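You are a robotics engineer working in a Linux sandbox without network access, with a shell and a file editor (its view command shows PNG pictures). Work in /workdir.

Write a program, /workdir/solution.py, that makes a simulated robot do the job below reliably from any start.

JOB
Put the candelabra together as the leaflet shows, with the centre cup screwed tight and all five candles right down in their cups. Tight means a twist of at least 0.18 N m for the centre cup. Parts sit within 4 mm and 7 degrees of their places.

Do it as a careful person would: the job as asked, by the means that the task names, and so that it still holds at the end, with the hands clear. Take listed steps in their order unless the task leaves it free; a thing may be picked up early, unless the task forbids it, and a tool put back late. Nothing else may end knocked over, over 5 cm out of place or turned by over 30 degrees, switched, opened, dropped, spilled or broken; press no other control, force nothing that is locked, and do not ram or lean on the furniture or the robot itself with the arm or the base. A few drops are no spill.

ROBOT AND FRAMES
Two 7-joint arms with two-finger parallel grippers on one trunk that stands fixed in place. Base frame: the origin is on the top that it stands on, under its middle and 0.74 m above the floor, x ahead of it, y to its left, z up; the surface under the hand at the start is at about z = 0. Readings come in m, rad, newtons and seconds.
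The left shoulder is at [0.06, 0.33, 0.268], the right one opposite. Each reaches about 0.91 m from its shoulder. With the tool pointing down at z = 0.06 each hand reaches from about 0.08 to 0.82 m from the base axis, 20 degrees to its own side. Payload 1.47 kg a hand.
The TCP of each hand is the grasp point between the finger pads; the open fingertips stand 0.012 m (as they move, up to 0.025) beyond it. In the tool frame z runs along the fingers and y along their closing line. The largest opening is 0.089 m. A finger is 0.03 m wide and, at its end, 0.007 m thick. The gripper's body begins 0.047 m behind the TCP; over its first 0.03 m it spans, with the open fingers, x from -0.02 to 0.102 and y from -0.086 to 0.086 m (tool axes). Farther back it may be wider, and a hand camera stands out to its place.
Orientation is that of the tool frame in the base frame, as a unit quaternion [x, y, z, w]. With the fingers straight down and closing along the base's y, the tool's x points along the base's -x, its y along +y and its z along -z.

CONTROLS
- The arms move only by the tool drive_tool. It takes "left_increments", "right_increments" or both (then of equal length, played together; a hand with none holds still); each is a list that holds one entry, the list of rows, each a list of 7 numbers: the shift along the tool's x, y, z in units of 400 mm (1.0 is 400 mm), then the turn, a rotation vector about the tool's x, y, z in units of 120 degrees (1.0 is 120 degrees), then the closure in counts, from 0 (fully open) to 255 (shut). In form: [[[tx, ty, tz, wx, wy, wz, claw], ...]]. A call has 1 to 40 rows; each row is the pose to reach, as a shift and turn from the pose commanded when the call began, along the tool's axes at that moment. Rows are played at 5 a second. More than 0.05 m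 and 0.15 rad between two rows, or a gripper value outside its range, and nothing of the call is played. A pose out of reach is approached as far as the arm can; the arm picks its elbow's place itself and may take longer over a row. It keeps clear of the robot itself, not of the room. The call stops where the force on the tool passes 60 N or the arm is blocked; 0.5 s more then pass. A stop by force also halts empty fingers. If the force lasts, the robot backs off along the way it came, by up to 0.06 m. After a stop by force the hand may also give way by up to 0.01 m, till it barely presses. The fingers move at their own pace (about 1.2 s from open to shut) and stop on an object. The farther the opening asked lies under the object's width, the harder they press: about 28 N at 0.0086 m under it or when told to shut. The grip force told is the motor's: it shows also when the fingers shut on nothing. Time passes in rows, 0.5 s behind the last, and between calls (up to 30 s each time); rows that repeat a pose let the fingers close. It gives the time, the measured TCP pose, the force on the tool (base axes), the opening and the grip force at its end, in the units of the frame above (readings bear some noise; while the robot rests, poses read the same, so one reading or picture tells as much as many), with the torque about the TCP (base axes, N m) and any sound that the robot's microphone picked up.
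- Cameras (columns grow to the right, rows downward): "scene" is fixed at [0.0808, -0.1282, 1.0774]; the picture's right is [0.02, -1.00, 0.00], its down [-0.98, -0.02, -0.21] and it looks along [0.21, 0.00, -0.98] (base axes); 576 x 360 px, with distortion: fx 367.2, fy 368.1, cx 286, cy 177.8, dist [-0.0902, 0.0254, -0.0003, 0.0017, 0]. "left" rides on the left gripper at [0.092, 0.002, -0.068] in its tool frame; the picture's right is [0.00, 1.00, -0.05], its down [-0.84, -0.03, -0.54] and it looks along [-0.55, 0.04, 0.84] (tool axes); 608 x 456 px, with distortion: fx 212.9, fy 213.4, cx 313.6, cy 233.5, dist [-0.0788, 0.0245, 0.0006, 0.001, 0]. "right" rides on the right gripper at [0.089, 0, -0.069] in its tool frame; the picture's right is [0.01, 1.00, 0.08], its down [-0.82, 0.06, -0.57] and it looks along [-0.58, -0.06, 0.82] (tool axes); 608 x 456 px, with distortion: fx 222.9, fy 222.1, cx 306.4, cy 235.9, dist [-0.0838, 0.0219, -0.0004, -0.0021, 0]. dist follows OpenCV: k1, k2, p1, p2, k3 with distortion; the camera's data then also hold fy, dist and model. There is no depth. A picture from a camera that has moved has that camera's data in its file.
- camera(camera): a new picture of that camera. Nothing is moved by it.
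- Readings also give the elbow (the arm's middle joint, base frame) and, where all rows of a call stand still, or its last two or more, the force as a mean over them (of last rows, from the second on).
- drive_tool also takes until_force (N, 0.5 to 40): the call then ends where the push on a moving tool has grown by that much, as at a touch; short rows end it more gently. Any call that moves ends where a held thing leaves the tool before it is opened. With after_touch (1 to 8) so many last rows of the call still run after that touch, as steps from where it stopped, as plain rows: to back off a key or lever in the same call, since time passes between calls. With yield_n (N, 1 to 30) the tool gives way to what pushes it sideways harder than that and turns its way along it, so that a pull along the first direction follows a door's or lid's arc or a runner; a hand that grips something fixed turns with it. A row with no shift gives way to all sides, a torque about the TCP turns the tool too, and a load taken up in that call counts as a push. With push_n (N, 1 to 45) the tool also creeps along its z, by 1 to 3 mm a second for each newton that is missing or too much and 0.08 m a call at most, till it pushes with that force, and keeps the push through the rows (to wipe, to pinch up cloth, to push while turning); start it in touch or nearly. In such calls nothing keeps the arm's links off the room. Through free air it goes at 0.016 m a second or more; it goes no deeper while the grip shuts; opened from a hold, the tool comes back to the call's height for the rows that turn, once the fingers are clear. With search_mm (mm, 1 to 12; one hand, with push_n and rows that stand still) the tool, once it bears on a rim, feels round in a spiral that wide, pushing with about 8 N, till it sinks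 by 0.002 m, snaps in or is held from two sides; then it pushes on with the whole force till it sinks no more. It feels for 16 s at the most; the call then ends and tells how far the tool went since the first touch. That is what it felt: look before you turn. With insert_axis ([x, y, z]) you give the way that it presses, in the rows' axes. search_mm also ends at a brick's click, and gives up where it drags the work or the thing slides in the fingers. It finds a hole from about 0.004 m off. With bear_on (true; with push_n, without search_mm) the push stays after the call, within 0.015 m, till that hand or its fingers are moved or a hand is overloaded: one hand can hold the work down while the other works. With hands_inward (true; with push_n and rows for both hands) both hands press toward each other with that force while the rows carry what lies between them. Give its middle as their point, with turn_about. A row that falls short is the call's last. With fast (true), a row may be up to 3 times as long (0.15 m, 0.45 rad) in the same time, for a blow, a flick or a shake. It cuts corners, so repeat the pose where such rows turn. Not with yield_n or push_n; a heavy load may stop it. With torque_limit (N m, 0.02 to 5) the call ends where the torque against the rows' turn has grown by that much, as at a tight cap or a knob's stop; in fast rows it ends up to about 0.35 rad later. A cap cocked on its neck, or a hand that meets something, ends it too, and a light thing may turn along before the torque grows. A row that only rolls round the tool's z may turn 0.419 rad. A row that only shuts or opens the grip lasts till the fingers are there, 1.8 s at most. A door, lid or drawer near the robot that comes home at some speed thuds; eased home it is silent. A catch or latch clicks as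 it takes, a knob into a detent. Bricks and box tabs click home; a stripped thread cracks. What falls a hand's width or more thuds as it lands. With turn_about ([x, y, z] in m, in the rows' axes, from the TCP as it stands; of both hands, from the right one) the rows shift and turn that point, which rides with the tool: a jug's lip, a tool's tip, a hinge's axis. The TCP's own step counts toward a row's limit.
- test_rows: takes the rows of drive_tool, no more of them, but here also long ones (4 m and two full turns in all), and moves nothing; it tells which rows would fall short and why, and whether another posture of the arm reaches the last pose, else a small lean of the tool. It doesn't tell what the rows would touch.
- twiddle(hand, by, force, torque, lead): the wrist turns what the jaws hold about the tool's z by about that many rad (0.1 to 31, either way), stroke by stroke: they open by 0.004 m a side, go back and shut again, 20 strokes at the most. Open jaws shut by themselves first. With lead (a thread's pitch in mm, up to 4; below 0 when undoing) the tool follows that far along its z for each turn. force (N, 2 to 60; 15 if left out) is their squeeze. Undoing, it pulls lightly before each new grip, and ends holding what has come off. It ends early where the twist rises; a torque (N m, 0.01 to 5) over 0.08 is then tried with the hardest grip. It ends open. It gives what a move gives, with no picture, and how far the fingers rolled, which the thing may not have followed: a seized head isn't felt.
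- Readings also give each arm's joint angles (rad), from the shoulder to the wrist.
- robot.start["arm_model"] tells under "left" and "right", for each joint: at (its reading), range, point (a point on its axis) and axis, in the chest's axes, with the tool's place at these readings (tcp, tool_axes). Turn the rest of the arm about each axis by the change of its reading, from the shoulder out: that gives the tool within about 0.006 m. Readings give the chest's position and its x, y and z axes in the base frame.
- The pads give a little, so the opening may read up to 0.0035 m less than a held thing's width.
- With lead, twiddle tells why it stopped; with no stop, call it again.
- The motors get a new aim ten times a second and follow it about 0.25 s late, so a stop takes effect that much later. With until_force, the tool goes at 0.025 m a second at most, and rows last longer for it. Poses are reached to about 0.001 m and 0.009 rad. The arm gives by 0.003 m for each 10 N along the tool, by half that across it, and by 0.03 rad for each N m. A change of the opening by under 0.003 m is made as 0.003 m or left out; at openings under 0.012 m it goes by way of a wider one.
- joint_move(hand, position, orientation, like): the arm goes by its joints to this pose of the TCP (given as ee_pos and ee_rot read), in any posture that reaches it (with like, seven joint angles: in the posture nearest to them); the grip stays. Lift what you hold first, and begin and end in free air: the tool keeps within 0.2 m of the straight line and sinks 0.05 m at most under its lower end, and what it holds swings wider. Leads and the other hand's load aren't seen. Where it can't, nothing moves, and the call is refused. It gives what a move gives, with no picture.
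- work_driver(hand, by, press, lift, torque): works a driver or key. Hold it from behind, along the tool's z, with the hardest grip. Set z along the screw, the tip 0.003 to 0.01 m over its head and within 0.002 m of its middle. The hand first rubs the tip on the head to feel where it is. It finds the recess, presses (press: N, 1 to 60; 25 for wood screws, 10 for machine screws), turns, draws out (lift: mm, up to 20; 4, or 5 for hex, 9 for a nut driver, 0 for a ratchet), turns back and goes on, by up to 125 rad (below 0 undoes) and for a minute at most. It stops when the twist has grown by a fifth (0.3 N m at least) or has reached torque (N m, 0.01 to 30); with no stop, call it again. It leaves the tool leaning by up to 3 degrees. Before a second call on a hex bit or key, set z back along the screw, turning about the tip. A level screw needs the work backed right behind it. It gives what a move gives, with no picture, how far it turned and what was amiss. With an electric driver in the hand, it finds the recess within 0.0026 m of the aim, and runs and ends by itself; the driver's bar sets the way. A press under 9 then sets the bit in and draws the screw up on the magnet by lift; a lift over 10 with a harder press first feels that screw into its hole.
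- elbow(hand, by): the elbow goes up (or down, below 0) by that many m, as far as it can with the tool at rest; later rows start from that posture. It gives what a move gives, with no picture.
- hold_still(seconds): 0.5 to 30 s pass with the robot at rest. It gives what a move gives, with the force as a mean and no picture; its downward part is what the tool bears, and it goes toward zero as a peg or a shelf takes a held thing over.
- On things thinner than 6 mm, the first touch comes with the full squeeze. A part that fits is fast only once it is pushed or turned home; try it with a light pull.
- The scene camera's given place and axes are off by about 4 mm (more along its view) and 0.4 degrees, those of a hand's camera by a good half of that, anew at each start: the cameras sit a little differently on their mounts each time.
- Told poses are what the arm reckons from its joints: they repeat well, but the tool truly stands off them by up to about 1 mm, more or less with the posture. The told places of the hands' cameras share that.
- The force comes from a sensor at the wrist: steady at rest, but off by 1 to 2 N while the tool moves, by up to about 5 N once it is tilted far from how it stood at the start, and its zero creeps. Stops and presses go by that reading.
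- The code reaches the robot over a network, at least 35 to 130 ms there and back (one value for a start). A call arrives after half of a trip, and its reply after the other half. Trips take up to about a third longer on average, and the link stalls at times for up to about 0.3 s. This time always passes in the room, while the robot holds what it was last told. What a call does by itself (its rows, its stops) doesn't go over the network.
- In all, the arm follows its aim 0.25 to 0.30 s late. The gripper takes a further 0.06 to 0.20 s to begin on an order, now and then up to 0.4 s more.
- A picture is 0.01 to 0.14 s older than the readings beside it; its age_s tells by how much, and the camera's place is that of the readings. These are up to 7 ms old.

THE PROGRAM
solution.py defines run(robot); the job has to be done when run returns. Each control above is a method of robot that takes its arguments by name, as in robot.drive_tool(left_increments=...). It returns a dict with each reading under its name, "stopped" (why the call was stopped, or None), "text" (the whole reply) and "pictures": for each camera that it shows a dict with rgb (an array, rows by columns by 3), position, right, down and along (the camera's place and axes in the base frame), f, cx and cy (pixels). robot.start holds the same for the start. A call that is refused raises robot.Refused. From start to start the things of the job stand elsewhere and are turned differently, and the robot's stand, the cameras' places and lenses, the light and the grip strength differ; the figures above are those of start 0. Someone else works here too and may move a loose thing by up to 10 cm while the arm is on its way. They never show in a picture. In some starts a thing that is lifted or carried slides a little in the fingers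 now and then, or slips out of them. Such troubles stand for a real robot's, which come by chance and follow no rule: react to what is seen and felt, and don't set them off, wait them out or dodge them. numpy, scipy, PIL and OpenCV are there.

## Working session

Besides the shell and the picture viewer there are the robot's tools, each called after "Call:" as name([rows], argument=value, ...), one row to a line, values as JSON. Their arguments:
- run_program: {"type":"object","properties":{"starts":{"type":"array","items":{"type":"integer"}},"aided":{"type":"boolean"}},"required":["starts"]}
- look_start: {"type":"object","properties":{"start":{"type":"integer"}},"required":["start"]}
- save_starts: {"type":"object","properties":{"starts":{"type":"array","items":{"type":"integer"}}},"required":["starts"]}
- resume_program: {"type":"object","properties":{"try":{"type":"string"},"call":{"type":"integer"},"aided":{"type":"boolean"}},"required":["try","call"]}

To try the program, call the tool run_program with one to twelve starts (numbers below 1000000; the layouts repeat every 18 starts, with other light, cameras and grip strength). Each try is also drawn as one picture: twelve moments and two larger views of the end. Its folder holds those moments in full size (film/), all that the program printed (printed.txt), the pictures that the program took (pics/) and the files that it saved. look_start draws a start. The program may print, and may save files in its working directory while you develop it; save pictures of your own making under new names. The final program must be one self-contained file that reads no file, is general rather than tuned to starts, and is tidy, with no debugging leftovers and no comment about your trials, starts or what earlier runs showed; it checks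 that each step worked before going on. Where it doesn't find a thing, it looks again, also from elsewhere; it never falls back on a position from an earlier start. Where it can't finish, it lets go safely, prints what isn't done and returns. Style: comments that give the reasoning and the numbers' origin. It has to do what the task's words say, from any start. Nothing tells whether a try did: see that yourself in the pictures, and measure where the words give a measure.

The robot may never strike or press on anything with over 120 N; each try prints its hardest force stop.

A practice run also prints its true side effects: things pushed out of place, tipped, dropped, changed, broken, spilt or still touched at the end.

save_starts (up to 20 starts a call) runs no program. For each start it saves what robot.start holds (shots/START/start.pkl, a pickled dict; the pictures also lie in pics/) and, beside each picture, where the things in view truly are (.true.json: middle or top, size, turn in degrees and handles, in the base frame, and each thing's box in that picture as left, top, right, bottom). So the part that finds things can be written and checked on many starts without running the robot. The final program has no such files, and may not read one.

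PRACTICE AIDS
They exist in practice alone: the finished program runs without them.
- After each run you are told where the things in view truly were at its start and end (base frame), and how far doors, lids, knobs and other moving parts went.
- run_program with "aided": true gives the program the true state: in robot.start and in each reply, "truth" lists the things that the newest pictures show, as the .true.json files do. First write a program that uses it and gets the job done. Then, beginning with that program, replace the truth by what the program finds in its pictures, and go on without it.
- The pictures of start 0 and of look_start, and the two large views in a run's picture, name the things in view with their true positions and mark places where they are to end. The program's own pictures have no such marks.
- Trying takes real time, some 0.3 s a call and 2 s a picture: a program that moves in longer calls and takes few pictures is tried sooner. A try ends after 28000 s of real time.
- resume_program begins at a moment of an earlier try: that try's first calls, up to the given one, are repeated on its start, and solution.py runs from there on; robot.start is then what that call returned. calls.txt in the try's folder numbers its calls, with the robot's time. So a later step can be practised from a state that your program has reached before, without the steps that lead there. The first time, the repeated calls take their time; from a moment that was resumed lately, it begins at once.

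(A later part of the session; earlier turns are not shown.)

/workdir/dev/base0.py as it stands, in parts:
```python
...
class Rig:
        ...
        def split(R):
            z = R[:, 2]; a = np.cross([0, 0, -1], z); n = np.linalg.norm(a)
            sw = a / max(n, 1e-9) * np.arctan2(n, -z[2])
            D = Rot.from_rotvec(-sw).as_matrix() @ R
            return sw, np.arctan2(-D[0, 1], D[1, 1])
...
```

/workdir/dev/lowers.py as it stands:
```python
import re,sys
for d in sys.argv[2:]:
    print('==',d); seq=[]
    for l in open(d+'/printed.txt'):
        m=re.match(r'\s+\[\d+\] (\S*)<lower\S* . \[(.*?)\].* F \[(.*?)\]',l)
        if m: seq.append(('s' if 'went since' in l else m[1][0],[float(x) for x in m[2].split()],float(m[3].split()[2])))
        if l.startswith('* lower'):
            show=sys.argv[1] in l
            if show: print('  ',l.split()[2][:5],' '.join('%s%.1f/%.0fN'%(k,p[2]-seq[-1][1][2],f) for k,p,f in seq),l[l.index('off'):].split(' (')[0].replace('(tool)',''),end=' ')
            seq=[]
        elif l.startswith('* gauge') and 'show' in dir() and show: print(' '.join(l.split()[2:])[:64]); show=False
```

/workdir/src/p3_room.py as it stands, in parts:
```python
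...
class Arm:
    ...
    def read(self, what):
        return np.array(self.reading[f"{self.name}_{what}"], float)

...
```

View /tmp/a.png

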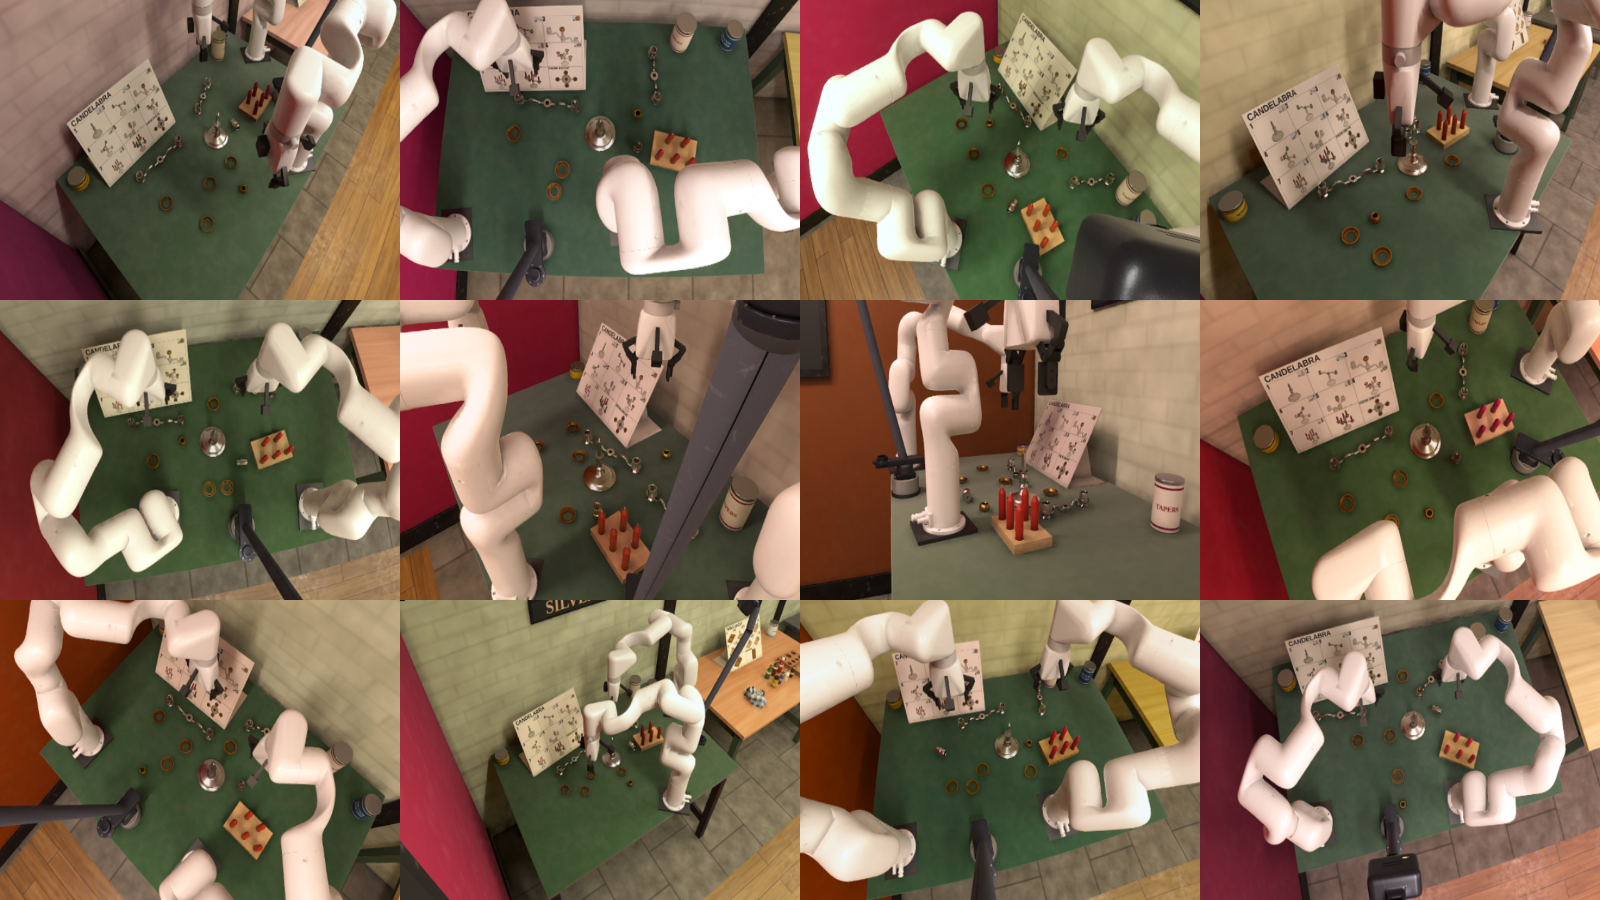

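```bash
cd /workdir && cat > dev/brief.sh <<'EOF'
#!/bin/bash
# brief.sh RUN FROMPATTERN LINES
grep -E '^\*|TROUBLE|Not done|Stopped|put together|Error' /workdir/runs/$1/printed.txt | grep -v -E 'sight_post|track foot|no free way|candidates|====|rehearse|^\* find' | sed -n "/${2:-plan}/,\$p" | sed -e 's/ *([0-9.]*s)$//' -e 's/  */ /g' -e 's/\[ /[/g' -e 's/ \]/]/g' -e 's/^\* //' -e 's/centre //; s/drip //; s/ branch//; s/TROUBLE the/!/' | cut -c1-${W:-130} | head -${3:-40}
EOF
chmod +x dev/brief.sh; echo "### 4"; dev/brief.sh 023_start4 DROP 34;  echo "### 17"; dev/brief.sh 023_start17 'DROP bead' 8; echo "### 1"; dev/brief.sh 023_start1 DROP 400 | grep -v -E 'gauge|lower|sight_held|final True|^track' | head -44
```

```text
### 4
DROP short [0.32 -0.12 0.16] foot [0.44 0.13 0.08]
 ! short slipped out of the left hand [snap 3]
identify short 0.44 err [0.5 -0.6 0.5] yaw -0.0 tilt 77.5/79
plan #2 short right hold 1 slant 52 cost 2.07 from [0.36 -0.15 0.01]/78 to [0.34 -0.16 -0.]/0 final False
track short 0.60 err [0.4 0.1 0.5] yaw 0.1 tilt 77.5/79
sight_held short agree 0.14 moved [-7.7 -1.7 1.3] [0.9 -0.2 3.6] err [-19.1 18.9 -13.4] yaw -12.6 tilt 3.5/25
plan #2 short left hold 0 slant 0 cost 0.33 from [0.34 -0.16 -0.]/0 to [0.44 0.13 0.13]/0 final True
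track short 0.21 err [-8.8 5. 0.9] yaw -6.5 tilt 0.0/0
 ! short is not where it was [snap 7]
identify short 0.61 err [-0.2 -0.2 0.9] yaw -0.0 tilt 0.0/0
plan #2 short left hold 0 slant 0 cost 0.35 from [0.36 -0.18 -0.]/0 to [0.44 0.13 0.13]/0 final True
track short 0.65 err [-0.8 0.3 0.9] yaw -0.0 tilt 0.0/0
sight_held short agree 0.59 moved [-1.3 0. -0.] [0.1 -0.2 -0.] err [-1. 0.1 0.6] yaw 0.1 tilt 0.3/0
lower short True calls 2 off(tool) [-0.4 -0.2 -0.9]
gauge short rise 0.3 agree 0.61 err [-0.7 -0.1 0.9] yaw -0.5 tilt 0.0/0
plan #3 cup right hold 0 slant 0 cost 0.82 from [0.29 0.12 -0.]/0 to [0.44 0.13 0.15]/0 final True
track cup 0.65 err [0.1 -0.2 0.9] tilt 0.0/0
DROP cup [0.29 0.12 0.26] foot [0.44 0.13 0.08]
 ! cup slipped out of the right hand [snap 11]
identify cup 0.00 err [-271.4 -463. 0.4] tilt 90.0/90
identify cup 0.12 err [-89.8 -625. 0.4] tilt 90.0/90
identify cup 0.21 err [97.4 -652.2 6.4] tilt 73.4/90
identify cup 0.06 err [97.5 -654.6 0.4] tilt 90.0/90
identify cup 0.16 err [-91.9 -641.1 6.9] tilt 0.0/90
identify cup 0.19 err [-108.8 -220. 0.4] tilt 90.0/90
identify cup 0.24 err [3.5 -142.1 0.4] tilt 90.0/90
identify cup 0.15 err [10.5 -15.1 0.4] tilt 90.0/90
identify cup 0.14 err [10.9 -13.7 0.4] tilt 90.0/90
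identify cup 0.13 err [-68.7 -101.1 0.4] tilt 90.0/90
identify cup 0.24 err [-78.6 -226.2 0.4] tilt 90.0/90
identify cup 0.19 err [337.4 -149.2 0.4] tilt 90.0/90
identify cup 0.18 err [-94. -222.8 0.4] tilt 90.0/90
identify cup 0.18 err [-109.5 -220.3 0.4] tilt 90.0/90
identify cup 0.12 err [-42.3 -194.9 0.4] tilt 90.0/90
### 17
DROP bead [0.42 0.14 0.21] foot [0.44 0.13 0.07]
 ! bead slipped out of the right hand [snap 22]
gauge bead rise None agree -0.02 err [1448.7 -288.4 939.4] tilt 0.4/78
identify bead 0.20 err [1331. -400.6 740.5] tilt 90.0/78
identify bead 0.20 err [1329.7 -398.4 740.5] tilt 90.0/78
identify bead 0.10 err [1325.1 -519.1 740.5] tilt 90.0/78
identify bead 0.29 err [1288.9 -517. 740.5] tilt 90.0/78
identify bead 0.33 err [1238.8 -552.9 740.5] tilt 90.0/78
### 1
DROP bead [0.33 0.25 0.15] foot [0.32 0.11 0.07]
 ! bead slipped out of the right hand [snap 1]
identify bead 0.85 err [0.6 0. 0.3] tilt 0.0/0
plan #1 bead right hold 0 slant 0 cost 1.11 from [0.32 0.2 -0.01]/0 to [0.42 -0.08 -0.01]/0 final False
plan #3 cup right hold 1 slant 62 cost 2.58 from [0.23 0.01 0.01]/90 to [0.44 -0.28 0.01]/90 final False
identify cup 0.51 err [0.7 0. 0.3] tilt 79.2/79
plan #3 cup left hold 0 slant 62 cost 1.94 from [0.44 -0.28 0.]/79 to [0.58 0.12 -0.01]/0 final False
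plan #0 long right hold 1 slant 0 cost 1.72 from [0.41 0.36 -0.01]/0 to [0.5 -0.4 -0.01]/0 final False
DROP long [0.39 0.34 0.31] foot [0.32 0.11 0.07]
 ! long slipped out of the right hand [snap 7]
identify long 0.54 err [-0.4 0.7 0.9] yaw 0.4 tilt 77.5/79
plan #0 long right hold 1 slant 52 cost 3.48 from [0.39 0.31 0.01]/78 to [0.54 -0.36 -0.01]/0 final False
 ! long slipped out of the right hand [snap 10]
identify long 0.64 err [0.7 0.2 0.3] yaw -0.0 tilt 0.0/0
 ! right hand met something on its way to the pan [snap 18]
identify pan 0.91 err [0.2 0.7 0.3] tilt 0.0/0
 ! right hand met something on its way to the pan [snap 21]
identify pan 0.91 err [0. 0.6 0.3] tilt 0.0/0
DROP pan [0.14 0.13 0.21] foot [0.32 0.11 0.07]
 ! pan slipped out of the right hand [snap 25]
 ! right arm refused a move: it found no way there; nothing moved [snap 27]
identify pan 0.95 err [1. 0.6 0.3] tilt 0.0/0
 ! right arm refused a move: it found no way there; nothing moved [snap 29]
identify pan 0.95 err [1.1 0.9 0.3] tilt 0.0/0
plan #7 pan right hold 0 slant 12 cost 1.06 from [0.25 0.38 -0.01]/0 to [0.46 -0.12 -0.01]/0 final False
plan #8 candle left hold 0 slant 12 cost 1.11 from [0.3 -0.12 -0.01]/0 to [0.42 -0.08 -0.01]/0 final False
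DROP candle [0.34 0.03 0.22] foot [0.32 0.11 0.07]
 ! candle slipped out of the left hand [snap 38]
identify candle 0.93 err [0. 0.9 0.3] tilt 90.0/90
 TROUBLE neither hand gets at the candle [snap 41]
identify candle 0.36 err [-27.2 -34.4 -29.8] tilt 88.8/0
identify candle 0.29 err [39.6 -12.6 -29.2] tilt 72.8/0
identify candle 0.40 err [-29.3 -37.8 -39.1] tilt 89.8/0
identify candle 0.39 err [-27.3 -33.9 -30.1] tilt 92.6/0
identify candle 0.93 err [0. 0.7 0.5] tilt 89.9/90
 TROUBLE neither hand gets at the candle [snap 44]
identify candle 0.37 err [-31. -34.6 -40.4] tilt 88.0/0
identify candle 0.39 err [-31.6 -33.8 -15.9] tilt 81.6/0
identify candle 0.26 err [8.8 -36.1 -33.9] tilt 76.3/0
identify candle 0.37 err [-41.5 9.7 -38.6] tilt 91.8/0
identify candle 0.93 err [0.1 0.7 0.2] tilt 90.1/90
 TROUBLE neither hand gets at the candle [snap 47]
identify candle 0.36 err [-28.2 -31.1 -30.4] tilt 90.4/0
identify candle 0.93 err [0.2 0.7 0.2] tilt 89.6/90
```

```bash
cd /workdir && cat > dev/slips.py <<'EOF'
import re,sys
for d in sys.argv[1:]:
    L=open(d+'/printed.txt').read().split('\n'); seq=[]; drop=False
    for l in L:
        m=re.match(r'\s+\[\d+\] (\S*) . \[(.*?)\].* t ([0-9.]+)',l)
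        if m:
            if 'open_to<take' in m[1]: seq=[]; drop=False
            seq.append((m[1].split('<')[0],round(float(m[2].split()[2]))))
        if l.startswith('* plan'): plan=l
        if 'DROP' in l: drop=True
        if 'slipped' in l and not drop and 'TROUBLE' in l: print(d[5:],l.split('the ')[1][:12],re.search(r'(hold \d )?slant \S+',plan)[0],seq[1:])
EOF
python3 dev/slips.py runs/02[0-3]_start*; echo; for s in 2 6 12 15 18; do echo "## $s"; dev/brief.sh 023_start$s plan 400 | grep -E '!|DROP|final False|TROUBLE|Not|together' | cut -c1-110; done; python3 dev/lowers.py candle runs/023_start{2,12,15,18} | cut -c1-170
```

```text
021_start13 short branch slant 0 []
021_start13 centre cup s slant 0 []
021_start13 candle slipp slant 0 []
021_start5 centre cup s slant -22 []
021_start6 long branch  slant 0 [('move', 80), ('travel', 340)]
021_start6 short branch slant 0 [('move', 80), ('travel', 169)]
021_start7 drip pan sli slant -30 []
023_start1 long branch  hold 1 slant 52 [('move', 86), ('travel', 340), ('travel', 290)]
023_start15 candle slipp hold 0 slant -62 []
023_start17 long branch  hold 1 slant 62 [('move', 88), ('travel', 350), ('travel', 308), ('travel', 307)]
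023_start18 long branch  hold 2 slant 0 [('move', 107)]
023_start18 long branch  hold 2 slant 0 [('move', 106)]
023_start18 long branch  hold 2 slant -12 [('move', 109)]
023_start18 long branch  hold 2 slant 12 [('move', 109), ('travel', 100)]
023_start2 bead slipped hold 0 slant -32 []
023_start2 drip pan sli hold 0 slant 0 [('move', 80)]

## 2
plan #3 cup right hold 0 slant 62 cost 1.71 from [0.31 0.11 0.01]/90 to [0.34 -0.04 -0.]/0 final False
plan #1 bead left hold 0 slant -32 cost 1.28 from [0.34 0.42 -0.]/0 to [0.26 -0.08 -0.]/0 final False
 ! bead slipped out of the left hand [snap 4]
plan #1 bead right hold 0 slant -22 cost 1.63 from [0.34 0.42 -0.]/0 to [0.22 0.2 -0.]/0 final False
 ! pan slipped out of the left hand [snap 15]
 ! candle does not sit in its place [snap 21]
plan #12 candle right hold 0 slant 52 cost 1.26 from [0.1 0.01 -0.]/0 to [0.34 -0.04 -0.]/0 final False
 ! right arm refused a move: it found no way there; nothing moved [snap 26]
 ! right arm refused a move: it found no way there; nothing moved [snap 28]
The candelabra is put together.
## 6
plan #3 cup right hold 0 slant 90 cost 2.81 from [0.24 0.08 0.01]/90 to [0.16 0.18 0.01]/90 final False
plan #3 cup right hold 0 slant 62 cost 1.21 from [0.16 0.17 0.01]/90 to [0.18 0.12 -0.01]/0 final False
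plan #12 candle left hold 0 slant -22 cost 1.05 from [0.09 -0.05 -0.]/0 to [0.3 -0.12 -0.01]/0 final False
 ! left hand was held up [snap 17]
The candelabra is put together.
## 12
plan #3 cup left hold 0 slant -32 cost 1.19 from [0.43 0.01 -0.]/0 to [0.42 -0.08 -0.]/0 final False
plan #4 pan left hold 0 slant -32 cost 1.23 from [0.4 0.29 -0.]/0 to [0.42 -0.08 -0.]/0 final False
The candelabra is put together.
## 15
DROP long [0.39 0.13 0.22] foot [0.38 0.1 0.07]
 ! long slipped out of the left hand [snap 1]
plan #0 long left hold 1 slant 52 cost 2.49 from [0.5 0.29 0.01]/78 to [0.5 0.6 -0.01]/0 final False
DROP cup [0.25 0.11 0.14] foot [0.38 0.1 0.07]
 ! cup slipped out of the right hand [snap 8]
plan #3 cup right hold 1 slant 62 cost 3.12 from [0.08 0.08 0.01]/90 to [0.4 -0.16 0.01]/90 final False
plan #3 cup left hold 0 slant 62 cost 1.46 from [0.4 -0.16 0.01]/90 to [0.26 -0.16 -0.01]/0 final False
plan #6 pan left hold 0 slant -22 cost 1.23 from [0.38 0.4 -0.01]/0 to [0.46 -0.08 -0.01]/0 final False
DROP pan [0.5 0.21 0.2] foot [0.38 0.1 0.07]
 ! pan slipped out of the left hand [snap 17]
DROP candle [0.36 0.03 0.26] foot [0.38 0.1 0.07]
 ! candle slipped out of the left hand [snap 24]
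 TROUBLE neither hand gets at the candle [snap 27]
plan #10 candle right hold 0 slant -62 cost 2.23 from [0.39 0.03 0.]/90 to [0.3 -0.12 -0.01]/0 final False
 ! candle slipped out of the right hand [snap 30]
plan #10 candle right hold 0 slant -62 cost 2.52 from [0.4 0.03 0.]/90 to [0.3 -0.12 -0.01]/0 final False
plan #12 candle left hold 0 slant -22 cost 1.07 from [0.11 -0.07 -0.]/0 to [0.3 -0.12 -0.01]/0 final False
The candelabra is put together.
## 18
plan #3 cup left hold 0 slant -41 cost 1.38 from [0.41 0.16 0.02]/90 to [0.42 0.08 -0.]/0 final False
DROP cup [0.4 0.14 0.16] foot [0.37 -0.18 0.08]
 ! cup slipped out of the left hand [snap 1]
plan #3 cup left hold 0 slant 62 cost 1.64 from [0.42 0.18 0.01]/79 to [0.42 0.08 -0.]/0 final False
plan #0 long left hold 2 slant 0 cost 2.15 from [0.54 -0.09 -0.]/0 to [0.42 0.32 -0.]/0 final False
 ! long slipped out of the left hand [snap 5]
plan #0 long left hold 2 slant 0 cost 2.36 from [0.54 -0.06 -0.]/0 to [0.42 0.28 -0.]/0 final False
 ! long slipped out of the left hand [snap 8]
plan #0 long right hold 2 slant -12 cost 2.52 from [0.54 -0. -0.]/0 to [0.5 -0.6 -0.]/0 final False
 ! long slipped out of the right hand [snap 11]
plan #0 long right hold 2 slant 12 cost 2.99 from [0.54 0.03 -0.]/0 to [0.3 0.28 -0.]/0 final False
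 ! long slipped out of the right hand [snap 14]
DROP long [0.38 -0.05 0.21] foot [0.37 -0.18 0.08]
 ! long slipped out of the right hand [snap 19]
DROP pan [0.23 -0.26 0.21] foot [0.37 -0.18 0.08]
 ! pan slipped out of the left hand [snap 27]
 ! right arm refused a move: it found no way there; nothing moved [snap 29]
 ! right arm refused a move: it found no way there; nothing moved [snap 30]
 ! right arm refused a move: it found no way there; nothing moved [snap 31]
 TROUBLE neither hand gets at the pan [snap 33]
 TROUBLE neither hand gets at the pan [snap 36]
 TROUBLE neither hand gets at the pan [snap 39]
 TROUBLE neither hand gets at the pan [snap 42]
plan #8 candle right hold 0 slant -62 cost 1.24 from [0.33 -0.4 0.]/0 to [0.22 0.08 -0.]/0 final False
DROP candle [0.32 -0.15 0.26] foot [0.37 -0.19 0.08]
 ! candle slipped out of the right hand [snap 49]
plan #8 candle left hold 1 slant -90 cost 3.30 from [0.14 -0.14 0.01]/90 to [0.34 0. 0.01]/90 final False
plan #8 candle left hold 0 slant 62 cost 1.42 from [0.34 0. 0.01]/90 to [0.34 0.04 -0.]/0 final False
plan #9 candle left hold 0 slant 12 cost 1.19 from [0.27 -0.38 0.]/0 to [0.38 0.04 -0.]/0 final False
plan #10 candle left hold 0 slant 32 cost 1.36 from [0.28 -0.44 0.]/0 to [0.38 0.04 -0.]/0 final False
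plan #11 candle right hold 0 slant -22 cost 1.53 from [0.34 -0.46 0.]/0 to [0.22 0.08 -0.]/0 final False
plan #12 candle right hold 0 slant -32 cost 1.21 from [0.29 -0.49 0.]/0 to [0.3 0.04 -0.]/0 final False
The candelabra is put together.
== runs/023_start2
   candl f17.8/-0N p5.8/6N p0.1/8N p-0.1/11N p0.0/0N off [ 0.  -0.7  1.1] candle rise -1.0 agree 0.55 err [-0.7 0.6 -0.1] tilt 0.5/0 (0.3s
   candl f16.7/-0N p-0.2/8N p-0.2/8N p0.0/2N off [0.5 0.7 0.1] candle rise -0.1 agree 0.66 err [-0.2 -0.5 -0.1] tilt 0.2/0 (0.4
   candl f19.4/0N p0.3/5N p0.0/8N p0.0/2N off [ 0.1 -0.5  1.1] candle rise 2.5 agree 0.66 err [0.6 0.4 2.4] tilt 0.7/1 (0.5s)
   candl f16.4/-1N p0.0/7N p0.0/8N p0.0/2N off [-0.4 -0.8 -0.7] candle rise -2.0 agree 0.61 err [-0.1 0.7 -0.1] tilt 0.5/1 (0.4s
   candl f16.5/-3N p0.1/13N p0.0/19N p0.0/2N off [-1.2  0.7 -0.9] candle rise 0.6 agree 0.67 err [-0.3 0.3 -0.1] tilt 1.4/1 (0.5s)
== runs/023_start12
   candl f16.8/1N p10.8/7N p5.8/8N p0.1/9N p0.0/11N p0.0/0N off [-0.9  0.1  0.5] candle rise -0.1 agree 0.67 err [ 0.8 -0.6 0.3] tilt 0.2/0 (0.4s
   candl f17.7/-0N p10.8/7N p5.8/6N p0.0/10N p0.0/9N p0.0/2N off [0.9 0.4 0.5] candle rise 0.9 agree 0.62 err [-0.1 0.2 0.3] tilt 0.6/0 (0.4s)
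   candl f19.0/0N p11.9/8N p7.2/6N p0.9/8N p0.0/9N p0.0/1N off [0.2 0.2 2.1] candle rise -2.0 agree 0.56 err [-0.6 -0.4 0.3] tilt 0.8/2 (0.4s
   candl f18.5/-0N p7.5/8N p0.0/7N p-0.1/12N p0.0/3N off [-0.6  0.2  0.7] candle rise 0.2 agree 0.70 err [ 0.4 -0.7 0.3] tilt 0.1/1 (0.4s)
   candl f17.8/0N p16.2/11N p13.2/20N p0.1/25N p0.0/36N p0.0/1N off [-1.8  0.5  1.6] candle rise -1.1 agree 0.74 err [-0.4 -0.4 0.3] tilt 0.5/1 (0.5s
== runs/023_start15
   candl f16.9/1N p7.9/6N p0.2/8N p-0.1/10N p0.0/2N off [ 0.3  0.8 -1.2] candle rise -0.9 agree 0.69 err [ 0. -0.8 0.7] tilt 0.4/0 (0.4s)
   candl f16.7/1N p2.2/4N p0.0/7N p-0.1/9N p0.0/0N off [-0.4 -0.4 -1.2] candle rise -0.6 agree 0.74 err [0.1 0.3 0.7] tilt 0.4/0 (0.5s)
   candl f16.2/0N p-0.1/8N p-0.1/8N p0.0/1N off [-0.7  0.3 -0.7] candle rise 0.2 agree 0.60 err [ 0.7 -0.5 0.7] tilt 0.4/0 (0.4s)
   candl f16.0/-0N p0.4/6N p-0.1/9N p0.0/1N off [-0.9  0.1 -1. ] candle rise -1.3 agree 0.55 err [ 0.4 -1. 0.7] tilt 0.2/1 (0.4s)
   candl f16.4/0N p12.1/11N p0.0/19N p0.0/28N p0.0/1N off [-0.6 -0.3 -1. ] candle rise 1.4 agree 0.69 err [-0.1 0.1 0.7] tilt 0.3/0 (0.5s)
== runs/023_start18
   candl f16.3/-1N p-0.1/8N p-0.1/7N p0.0/3N off [ 0.6 -0.  -0.1] candle rise -2.1 agree 0.48 err [-1.1 -0.3 0. ] tilt 0.2/2 (0.3s
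   candl f17.1/-1N p0.0/8N p0.0/6N p0.0/0N off [ 0.2 -0.4  0.7] candle rise -2.9 agree 0.76 err [1.1 1.9 0. ] tilt 0.6/2 (0.4s)
   candl f16.0/-2N p-0.2/7N p-0.2/7N p0.0/0N off [-0.5 -0.3  0.4] candle rise -0.2 agree 0.70 err [-0.2 -0.5 0. ] tilt 0.2/1 (0.4s
   candl f17.3/0N p0.0/7N p0.0/6N p0.0/3N off [0.6 0.1 0.1] candle rise -0.1 agree 0.66 err [-0.4 -1. 0. ] tilt 0.3/1 (0.4s)
   candl f16.9/-1N p0.6/11N p0.2/20N p0.0/0N off [ 0.6 -0.1  0.5] candle rise -3.0 agree 0.50 err [-1. -0.9 0. ] tilt 0.5/2 (0.4s)
```

```bash
cd /workdir && ls && wc -l src/*.py && cat src/p1_shapes.py src/p2_edges.py
```

```text
dev
pics
runs
shots
solution.py
src
src_021
start0
view
  216 src/p1_shapes.py
  236 src/p2_edges.py
  370 src/p3_room.py
  160 src/p4_find.py
  233 src/p5_look.py
  239 src/p6_handle.py
  285 src/p7_job.py
 1739 total
"""Assemble the candelabra with two arms and their hand cameras."""
import collections
import contextlib
import copy
import itertools
from functools import cache, cached_property

import cv2
import numpy as np
from scipy import ndimage
from scipy.spatial import ConvexHull, cKDTree
from scipy.spatial.transform import Rotation

MM = 0.001
DEG = np.pi / 180
X, Y, Z = np.eye(3)
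inv = np.linalg.inv


# ---------------------------------------------------------------------------
# Poses: 4 x 4 matrices, or stacks of them
# ---------------------------------------------------------------------------

def norm(v):
    return np.linalg.norm(v, axis=-1)


def unit(v):
    return v / (norm(v)[..., None] + 1e-12)


def wrap(angle, period=2 * np.pi):
    return (angle + period / 2) % period - period / 2


def heading(v):
    return np.arctan2(v[..., 1], v[..., 0])


def shift(v):
    v = np.asarray(v, float)
    pose = np.tile(np.eye(4), v.shape[:-1] + (1, 1))
    pose[..., :3, 3] = v
    return pose


def turn(axis, angle=1.0):
    vector = np.asarray(angle, float)[..., None] * axis
    pose = shift(0 * vector)
    pose[..., :3, :3] = Rotation.from_rotvec(vector.reshape(-1, 3)).as_matrix().reshape(vector.shape + (3,))
    return pose


def place(pose):
    return pose[..., :3, 3]


def rotvec(pose):
    return Rotation.from_matrix(pose[..., :3, :3]).as_rotvec()


def carry(pose, points):
    """Points given in the frame of a pose, seen from outside."""
    return points @ np.swapaxes(pose[..., :3, :3], -1, -2) + (place(pose)[:, None] if pose.ndim == 3 else place(pose))


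def about(point, motion):
    """The motion with its turn made about this point."""
    return shift(point) @ motion @ shift(-point)


def lattice(*axes):
    return np.stack(np.meshgrid(*axes, indexing="ij"), -1).reshape(-1, len(axes))


def span(reach, step):
    """Steps to both sides of zero."""
    count = round(reach / step)
    return np.arange(-count, count + 1) * step


# ---------------------------------------------------------------------------
# Shapes of the parts, in mm. A body is a pair: its edge elements (point,
# tangent, the normals of the two faces that meet there) and a test for inside.
# ---------------------------------------------------------------------------

PITCH = 1.5  # mm between edge elements, some 3 px at working distance
FACETS = 48  # such a polygon lies within 0.2 % of its circle


def stations(a, b):
    count = max(1, round(norm(b - a) / PITCH))
    return a + (b - a) * (np.arange(count)[:, None] + 0.5) / count


def elements(*columns):
    return np.stack(np.broadcast_arrays(*columns), -2).reshape(-1, 4, 3)


def spun(vectors, axis, count, phase=0.0):
    """Copies of the vectors, evenly spread round the axis."""
    return carry(turn(axis, (np.arange(count) + phase) * 2 * np.pi / count), np.atleast_2d(vectors))


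def sleeve(points, tangent, normal, axis):
    """Lengthwise elements of a round face; the two that the view grazes form its outline."""
    return elements(spun(points, axis, FACETS), spun(tangent, axis, FACETS),
                    spun(normal, axis, FACETS, -0.5), spun(normal, axis, FACETS, 0.5))


def turned(profile, x=0.0):
    """A body of revolution about the upright through x. Its (radius, height) corners run up the outside."""
    corners = np.array([(r, 0, z) for r, z in profile], float)
    following = np.roll(corners, -1, 0)
    normals = np.cross(Y, unit(following - corners))
    edges = []
    for a, b, before, after in zip(corners, following, np.roll(normals, 1, 0), normals):
        if a[0] > 0:
            edges.append(elements(*(spun(v, Z, round(2 * np.pi * a[0] / PITCH)) for v in (a, Y, before, after))))
        if a[0] + b[0] > 0 and abs(b[2] - a[2]) > PITCH:
            edges.append(sleeve(stations(a, b), unit(b - a), after, Z))
    edges = np.concatenate(edges)
    edges[:, 0, 0] += x
    section = np.zeros((2000, 3000), np.uint8)  # at 0.1 mm
    cv2.fillPoly(section, [np.round(np.array(profile) * 10).astype(np.int32)], 1)
    return edges, lambda px, py, pz: section[(pz * 10).astype(int), (np.hypot(px - x, py) * 10).astype(int)] > 0


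def tube(path, radius):
    """A round rod along (x, z) corners."""
    corners = np.array([(x, 0, z) for x, z in path], float)
    edges, core = [], []
    for a, b in zip(corners, corners[1:]):
        core.append(stations(a, b))
        edges.append(sleeve(core[-1] - a + radius * Y, unit(b - a), Y, unit(b - a)))
        edges[-1][:, 0] += a
    core = cKDTree(np.concatenate(core)[:, ::2])
    return np.concatenate(edges), lambda px, py, pz: (
        np.hypot(core.query(np.stack(np.broadcast_arrays(px, pz), -1))[0], py) < radius)


def square(side, bottom, top, hole=False):
    """A square post, or a square hole, round the z axis."""
    edges, sign = [], -1 if hole else 1
    for out, along in ((X, Y), (Y, -X), (-X, -Y), (-Y, X)):
        a, b = (out - along) * side / 2, (out + along) * side / 2
        edges += [elements(stations(a + top * Z, b + top * Z), along, Z, sign * out),
                  elements(stations(a + bottom * Z, b + bottom * Z), along, sign * Z, sign * out),
                  elements(stations(b + bottom * Z, b + top * Z), Z, sign * out, sign * along)]
    return np.concatenate(edges), lambda px, py, pz: (
        (np.maximum(abs(px), abs(py)) < side / 2) & (pz > bottom) & (pz < top))


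class Shape:
    """A part's form in metres, with its origin in the middle of its underside and z up."""

    def __init__(self, name, colour, bodies, hole=None):
        self.name, self.colour = name, colour
        edges = np.concatenate([body[0] for body in bodies + [hole] if body])
        low, high = np.floor(edges[:, 0].min(0)), np.ceil(edges[:, 0].max(0))
        cells = np.ix_(*(np.arange(a, b) + 0.5 for a, b in zip(low, high)))
        solid = np.any([inside(*cells) for _, inside in bodies], axis=0)
        self.solid = np.pad(solid & ~hole[1](*cells) if hole else solid, 1)
        self.low, self.high = low * MM, high * MM
        self.middle, self.radius = (self.low + self.high) / 2, norm(self.high - self.low) / 2
        self.points, self.tangents, self.normals = edges[:, 0] * MM, edges[:, 1], edges[:, 2:]
        self.crease = (edges[:, 2] * edges[:, 3]).sum(1) < np.cos(35 * DEG)
        skin = np.argwhere(self.solid & ~ndimage.binary_erosion(self.solid))
        self.cloud = (skin[np.unique(skin // 5, axis=0, return_index=True)[1]] - 0.5) * MM + self.low

    def contains(self, points):
        cells = ((points - self.low) / MM + 1).astype(int).clip(0, np.array(self.solid.shape) - 1)
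        return self.solid[cells[..., 0], cells[..., 1], cells[..., 2]]

    def blocks(self, points, eye):
        """Which sight lines from the points to the eye pass through the part (all in its own frame)."""
        enter, leave = cross_box(points, eye, self.low, self.high)
        hit = enter < leave
        steps = enter[hit, None] + (leave - enter)[hit, None] * np.linspace(0, 1, round(self.high[2] / (1.5 * MM)) + 20)
        hit[hit] = self.contains(points[hit, None] + steps[..., None] * (eye - points[hit])[:, None]).any(1)
        return hit


def cross_box(points, eye, low, high):
    """Shares of the way from each point to the eye at which it enters and leaves a box."""
    a, b = (low - points) / (eye - points + 1e-12), (high - points) / (eye - points + 1e-12)
    return np.minimum(a, b).max(-1).clip(0, None), np.maximum(a, b).min(-1).clip(None, 1)


# The profiles were traced from close side views of the parts, rectified to scale.
SOCKET = [(0, 0), (14, 0), (16, 2.4), (9, 7), (9, 11), (19, 15.8), (19, 17.8), (14.1, 17.8), (14.1, 42), (12.1, 42),
          (10.8, 40.4), (10.8, 22), (0, 22)]


def branch(name, arm):
    """A hub with a square hole and a candle socket on each side, arm mm from its middle."""
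    bend = [(15, 8), (0.28 * arm, 8), (0.43 * arm, 23), (0.51 * arm, 25), (0.59 * arm, 23), (0.74 * arm, 8), (arm - 9, 8)]
    bodies = [turned([(0, 0), (15, 0), (16, 1), (16, 15), (15, 16), (0, 16)])]
    for side in (-1, 1):
        bodies += [turned(SOCKET, side * arm), tube([(side * x, z) for x, z in bend], 4.5)]
    return Shape(name, "silver", bodies, square(12.6, 0, 16, hole=True))


LONG, SHORT = branch("long branch", 115), branch("short branch", 85)
FOOT = Shape("foot", "silver", [
    turned([(0, 0), (60, 0), (60, 5), (47, 14), (19, 27), (11, 40), (16, 46), (10, 56), (12, 72), (9, 86), (16, 90),
            (16, 95), (0, 95)]),
    square(11.3, 95, 148.5), turned([(0, 148), (3.8, 148), (3.8, 161), (0, 161)])])
BEAD = Shape("bead", "gold", [turned([
    (9.6, 0), (13, 0), (16.3, 3), (17.9, 7), (18.5, 11), (17.9, 15), (16.3, 19), (13, 22), (9.6, 22), (8.7, 21),
    (8.7, 1)])])
CUP = Shape("centre cup", "silver", [turned([
    (4, 0), (12, 0), (12, 14), (17, 18), (17, 23), (14, 26), (14, 46), (12, 46), (10.8, 44.4), (10.8, 26), (0, 26),
    (0, 16), (4, 16)])])
PAN = Shape("drip pan", "gold", [turned([(14.8, 0), (23, 0), (28, 4.5), (28, 10.7), (24.8, 10.7), (22, 3.7), (14.8, 3.7)])])
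CANDLE = Shape("candle", "red", [turned([(0, 0), (10.5, 0), (10.5, 88), (3, 100), (0, 100)])])


# ---------------------------------------------------------------------------
# The hand, as boxes in the tool frame
# ---------------------------------------------------------------------------

WIDEST = 0.0888


def fingertip(opening):
    """How far the fingertips stand beyond the TCP: they swing on 55 mm links."""
    return np.sqrt(0.055 ** 2 - (opening / 2 - 0.009) ** 2) - 0.0297


def hand_boxes(opening):
    """Low and high corners; the first six boxes are the fingers."""
    half, tip = opening / 2, fingertip(opening)
    finger = np.array([[(-0.016, half, tip - 0.036), (0.016, half + 0.012, tip)],
                       [(-0.016, half - 0.003, tip - 0.05), (0.016, half + 0.024, tip - 0.036)],
                       [(-0.016, half - 0.003, -0.09), (0.016, half + 0.04, tip - 0.05)]])
    body = [[(-0.029, -0.052, -0.15), (0.029, 0.052, -0.047)],
            [(-0.04, -0.045, -0.29), (0.04, 0.045, -0.14)],  # wrist
            [(0.07, -0.016, -0.1), (0.112, 0.016, -0.06)],  # camera
            [(0.03, -0.006, -0.13), (0.08, 0.006, -0.085)],  # its bracket
            [(-0.055, -0.016, -0.12), (-0.03, 0.016, -0.084)]]  # the box on the hand's back
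    return np.concatenate([finger, np.sort(finger * (1, -1, 1), axis=1), body])


# ---------------------------------------------------------------------------
# Pictures, and fitting the shapes to their edges. Polished metal takes any
# colour from its surroundings, so places are measured by edges alone.
# ---------------------------------------------------------------------------

class Thing:
    def __init__(self, shape, pose):
        self.shape, self.pose = shape, pose

    @property
    def middle(self):
        return carry(self.pose, self.shape.middle)

    @property
    def cloud(self):
        return carry(self.pose, self.shape.cloud)


class Mount:
    """How a camera truly sits against its told pose."""

    def __init__(self):
        self.error = np.eye(4)


def sample(image, pixels):
    count = pixels.size // 2
    sheet = np.resize(pixels.astype(np.float32), (count // 512 + 1, 512, 2))  # OpenCV takes at most 32767 rows
    values = cv2.remap(image, sheet, None, cv2.INTER_LINEAR).reshape(sheet.size // 2, -1)
    return values[:count].reshape(pixels.shape[:-1] + image.shape[2:])


class View:
    def __init__(self, picture, mount, tool=None, opening=WIDEST):
        self.rgb = np.ascontiguousarray(picture["rgb"], np.uint8)
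        self.mount, self.tool, self.opening = mount, tool, opening
        self.told = shift(picture["position"])
        axes = np.transpose([picture["right"], picture["down"], picture["along"]])
        self.told[:3, :3] = Rotation.from_matrix(axes).as_matrix()
        self.focal = np.array([picture["f"], picture.get("fy", picture["f"])])
        self.centre = np.array([picture["cx"], picture["cy"]])
        self.dist = np.array(picture.get("dist", np.zeros(5)), float)
        self.size = np.array(self.rgb.shape[1::-1])
        self.focus, self.scope = np.zeros(3), np.inf
        self.load = None  # the thing that the hand held when it took the picture

    def near(self, point, reach):
        """The same picture, in which only the edges near a point count."""
        view = copy.copy(self)
        view.focus, view.scope = point, reach
        return view

    @property
    def pose(self):
        return self.told @ self.mount.error

    @property
    def eye(self):
        return place(self.pose)

    def project(self, points):
        return self.pixels(carry(inv(self.pose), points))

    def pixels(self, local):
        x, y = np.moveaxis(local[..., :2] / local[..., 2:].clip(1e-3, None), -1, 0)
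        k1, k2, p1, p2, k3 = self.dist
        # Beyond the picture's corner the lens formula would fold back.
        rr = np.minimum(x * x + y * y, 1.5 * ((self.centre / self.focal) ** 2).sum())
        bulge = 1 + rr * (k1 + rr * (k2 + rr * k3)) + 2 * (p1 * y + p2 * x).clip(-0.1, 0.1)
        return np.stack([x * bulge + p2 * rr, y * bulge + p1 * rr], -1) * self.focal + self.centre

    def slopes(self, points):
        """Pixels that each point moves for a metre along x, y and z."""
        return (self.project(points[:, None] + 1e-5 * np.eye(3)) - self.project(points)[:, None]) / 1e-5

    def frames(self, pixels, margin=4):
        return ((pixels > margin) & (pixels < self.size - 1 - margin)).all(-1)

    def shows(self, points):
        """Which points are in a hand's picture and not behind its fingers."""
        boxes, back = hand_boxes(self.opening)[:7, :, None], inv(self.tool)
        enter, leave = cross_box(carry(back, points), carry(back, self.eye), boxes[:, 0] - MM, boxes[:, 1] + MM)
        return self.frames(self.project(points)) & (enter >= leave).all(0)

    def outline(self, group, others=()):
        """Points and tangents of those edges of a group of things that this camera can see."""
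        found = []
        for thing in group:
            shape = thing.shape
            sight = unit(carry(inv(thing.pose), self.eye) - shape.points)[:, None]
            facing = (shape.normals * sight).sum(-1)
            # Silver shows a line, too, where what it mirrors changes from the cloth to the room.
            rising = (2 * facing[..., None] * shape.normals - sight) @ thing.pose[2, :3] > -0.15
            tone = (facing > 0) * (1 + rising * (shape.colour == "silver"))
            shown = (tone[:, 0] != tone[:, 1]) | (shape.crease & (tone[:, 0] > 0))
            # Sight lines start a cell off the surface, else the part would hide its own edges.
            proud = shape.points[shown] + 1.2 * MM * unit(shape.normals[shown].sum(1))
            found.append((carry(thing.pose, shape.points[shown]), shape.tangents[shown] @ thing.pose[:3, :3].T,
                          carry(thing.pose, proud)))
        points, tangents, proud = map(np.concatenate, zip(*found))
        seen = self.shows(points) & (norm(points - self.focus) < self.scope)
        for thing in {*group, *others, self.load} - {None}:
            back = inv(thing.pose)
            seen[seen] = ~thing.shape.blocks(carry(back, proud[seen]), carry(back, self.eye))
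        return points[seen], tangents[seen]

    def across(self, points, tangents):
        """Unit normals of edges in the picture."""
        return unit((self.slopes(points) * tangents[..., None]).sum(1))[:, ::-1] * (1, -1)

    @cached_property
    def grain(self):
        """Per pixel the doubled angle of the edge there as a vector: of length 1 on a clear edge, 0 on cloth."""
        image = cv2.GaussianBlur(np.log(self.rgb.astype(np.float32) + 25), (0, 0), 0.7)
        gx, gy = (cv2.Sobel(image, -1, *order, scale=1 / 8) for order in ((1, 0), (0, 1)))
        power = (gx * gx + gy * gy).sum(2)
        noise = 8 * np.median(power) + 2e-4
        return np.dstack([(gx * gx - gy * gy).sum(2), 2 * (gx * gy).sum(2)]) / (power + noise)[..., None]

    @cached_property
    def tints(self):
        """Per pixel the logs of red over green, of green over blue, and of green."""
        red, green, blue = np.moveaxis(np.log(cv2.GaussianBlur(self.rgb.astype(np.float32), (0, 0), 1.2) + 4), 2, 0)
        return np.dstack([red - green, green - blue, green])

    @cached_property
    def cloth(self):
        """Where the picture shows bare cloth: wide, smooth, and green against the rest of this picture."""
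        redness, yellowness, brightness = np.moveaxis(self.tints, 2, 0)
        smooth = norm(cv2.GaussianBlur(self.grain, (0, 0), 1)) < 0.3
        greenest = np.percentile(redness[smooth], 10)
        sure = smooth & (redness < greenest + 0.05)
        # Sheen greys the cloth, hence the loose bound; a greenish wall is brighter or yellower.
        like = (smooth & (redness < greenest / 2 + 0.1) & (brightness < np.median(brightness[sure]) + 0.6)
                & (yellowness < np.median(yellowness[sure]) + 0.2))
        patches = ndimage.label(ndimage.binary_opening(like, np.ones((3, 3))))[0]
        return (np.bincount(patches.ravel())[patches] > like.size / 100) & (patches > 0)

    def find_edges(self, pixels, normals, reach):
        """The likeliest edge within reach pixels along each normal, and its weight."""
        steps = span(reach + 1.5, 0.5)
        along = normals[:, None, ::-1] * (1, -1)
        image = cv2.GaussianBlur(self.rgb.astype(np.float32), (0, 0), 0.6)
        line = sum(sample(image, pixels[:, None] + steps[:, None] * normals[:, None] + side * along) for side in (-1, 0, 1)) / 3
        rise = norm(line[:, 2:] - line[:, :-2])
        before, here, after = rise[:, :-2], rise[:, 1:-1], rise[:, 2:]
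        offsets = steps[2:-2] + 0.25 * (before - after) / np.minimum(before - 2 * here + after, -1e-6)
        contrast = here / (norm(line[:, 2:-2]) + 40)
        strength = (here >= before) * (here >= after) * contrast ** 2 / (contrast ** 2 + 0.05 ** 2)
        best = np.arange(len(pixels)), (strength * contrast ** 0.3 * np.exp(-(offsets / reach) ** 2)).argmax(1)
        return pixels + offsets[best].clip(-reach - 1, reach + 1)[:, None] * normals, strength[best]


def agreement(group, views, motions=np.eye(4)[None], others=(), blur=0.0, most=250):
    """For each motion of the group, how well its edges lie on like edges of the pictures: 0 by chance, 1 at best."""
    total, count = np.zeros(len(motions)), np.zeros(len(motions))
    for view in views:
        points, tangents = view.outline(group, others)
        stride = len(points) // most + 1
        points, tangents = points[::stride], tangents[::stride]
        if len(points) < 10:
            continue
        moved = carry(motions, points)
        pixels = view.project(moved)
        tx, ty = np.moveaxis(unit(view.project(carry(motions, points + 1e-4 * tangents)) - pixels), -1, 0)
        grain = sample(cv2.GaussianBlur(view.grain, (0, 0), blur) if blur else view.grain, pixels)
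        total += (grain[..., 0] * (ty * ty - tx * tx) - grain[..., 1] * 2 * tx * ty).sum(1)
        count += len(points)
    return total / np.maximum(count, 30)


def refine(group, views, slack, others=(), frame=None, mount=None, reaches=(4, 2.5, 1.5, 1.5)):
    """Move a group rigidly onto the pictures' edges by robust least squares.

    slack is how far it may be off: three shifts and three turns in the given frame (by default upright,
    at its middle). With a mount, that camera's error is solved for as well.
    """
    frame = shift(group[0].middle) if frame is None else frame
    slack = np.r_[slack, np.array([3 * MM] * 3 + [0.3 * DEG] * 3) * bool(mount)] + 1e-9
    moved = np.zeros(12)
    for reach in reaches:
        rows, gaps, weights = [], [], []
        for view in views:
            points, tangents = view.outline(group, others)
            if len(points) == 0:
                continue
            pixels, normals = view.project(points), view.across(points, tangents)
            edges, weight = view.find_edges(pixels, normals, reach)
            pull = (view.slopes(points) * normals[:, None]).sum(-1)
            twists = [np.hstack([pull @ f[:3, :3], np.cross(points - place(f), pull) @ f[:3, :3]]) for f in (frame, view.pose)]
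            rows.append(np.hstack([twists[0], -twists[1] * (view.mount is mount)]) * slack)
            gaps.append(((edges - pixels) * normals).sum(1))
            weights.append(weight)
        if not rows:
            return
        rows, gaps, weights = map(np.concatenate, (rows, gaps, weights))
        step = np.zeros(12)
        for scale in (0.8, 0.5, 0.35, 0.35):
            weighted = rows.T * weights / (1 + ((gaps - rows @ step) / (scale * reach)) ** 2)
            step = np.linalg.solve(weighted @ rows + np.eye(12), weighted @ gaps - moved)
        moved += step
        step = step * slack
        motion = frame @ shift(step[:3]) @ turn(step[3:6]) @ inv(frame)
        frame = shift(carry(motion, place(frame)) - place(frame)) @ frame
        for thing in group:
            thing.pose = motion @ thing.pose
        if mount:
            mount.error = mount.error @ shift(step[6:9]) @ turn(step[9:])
```

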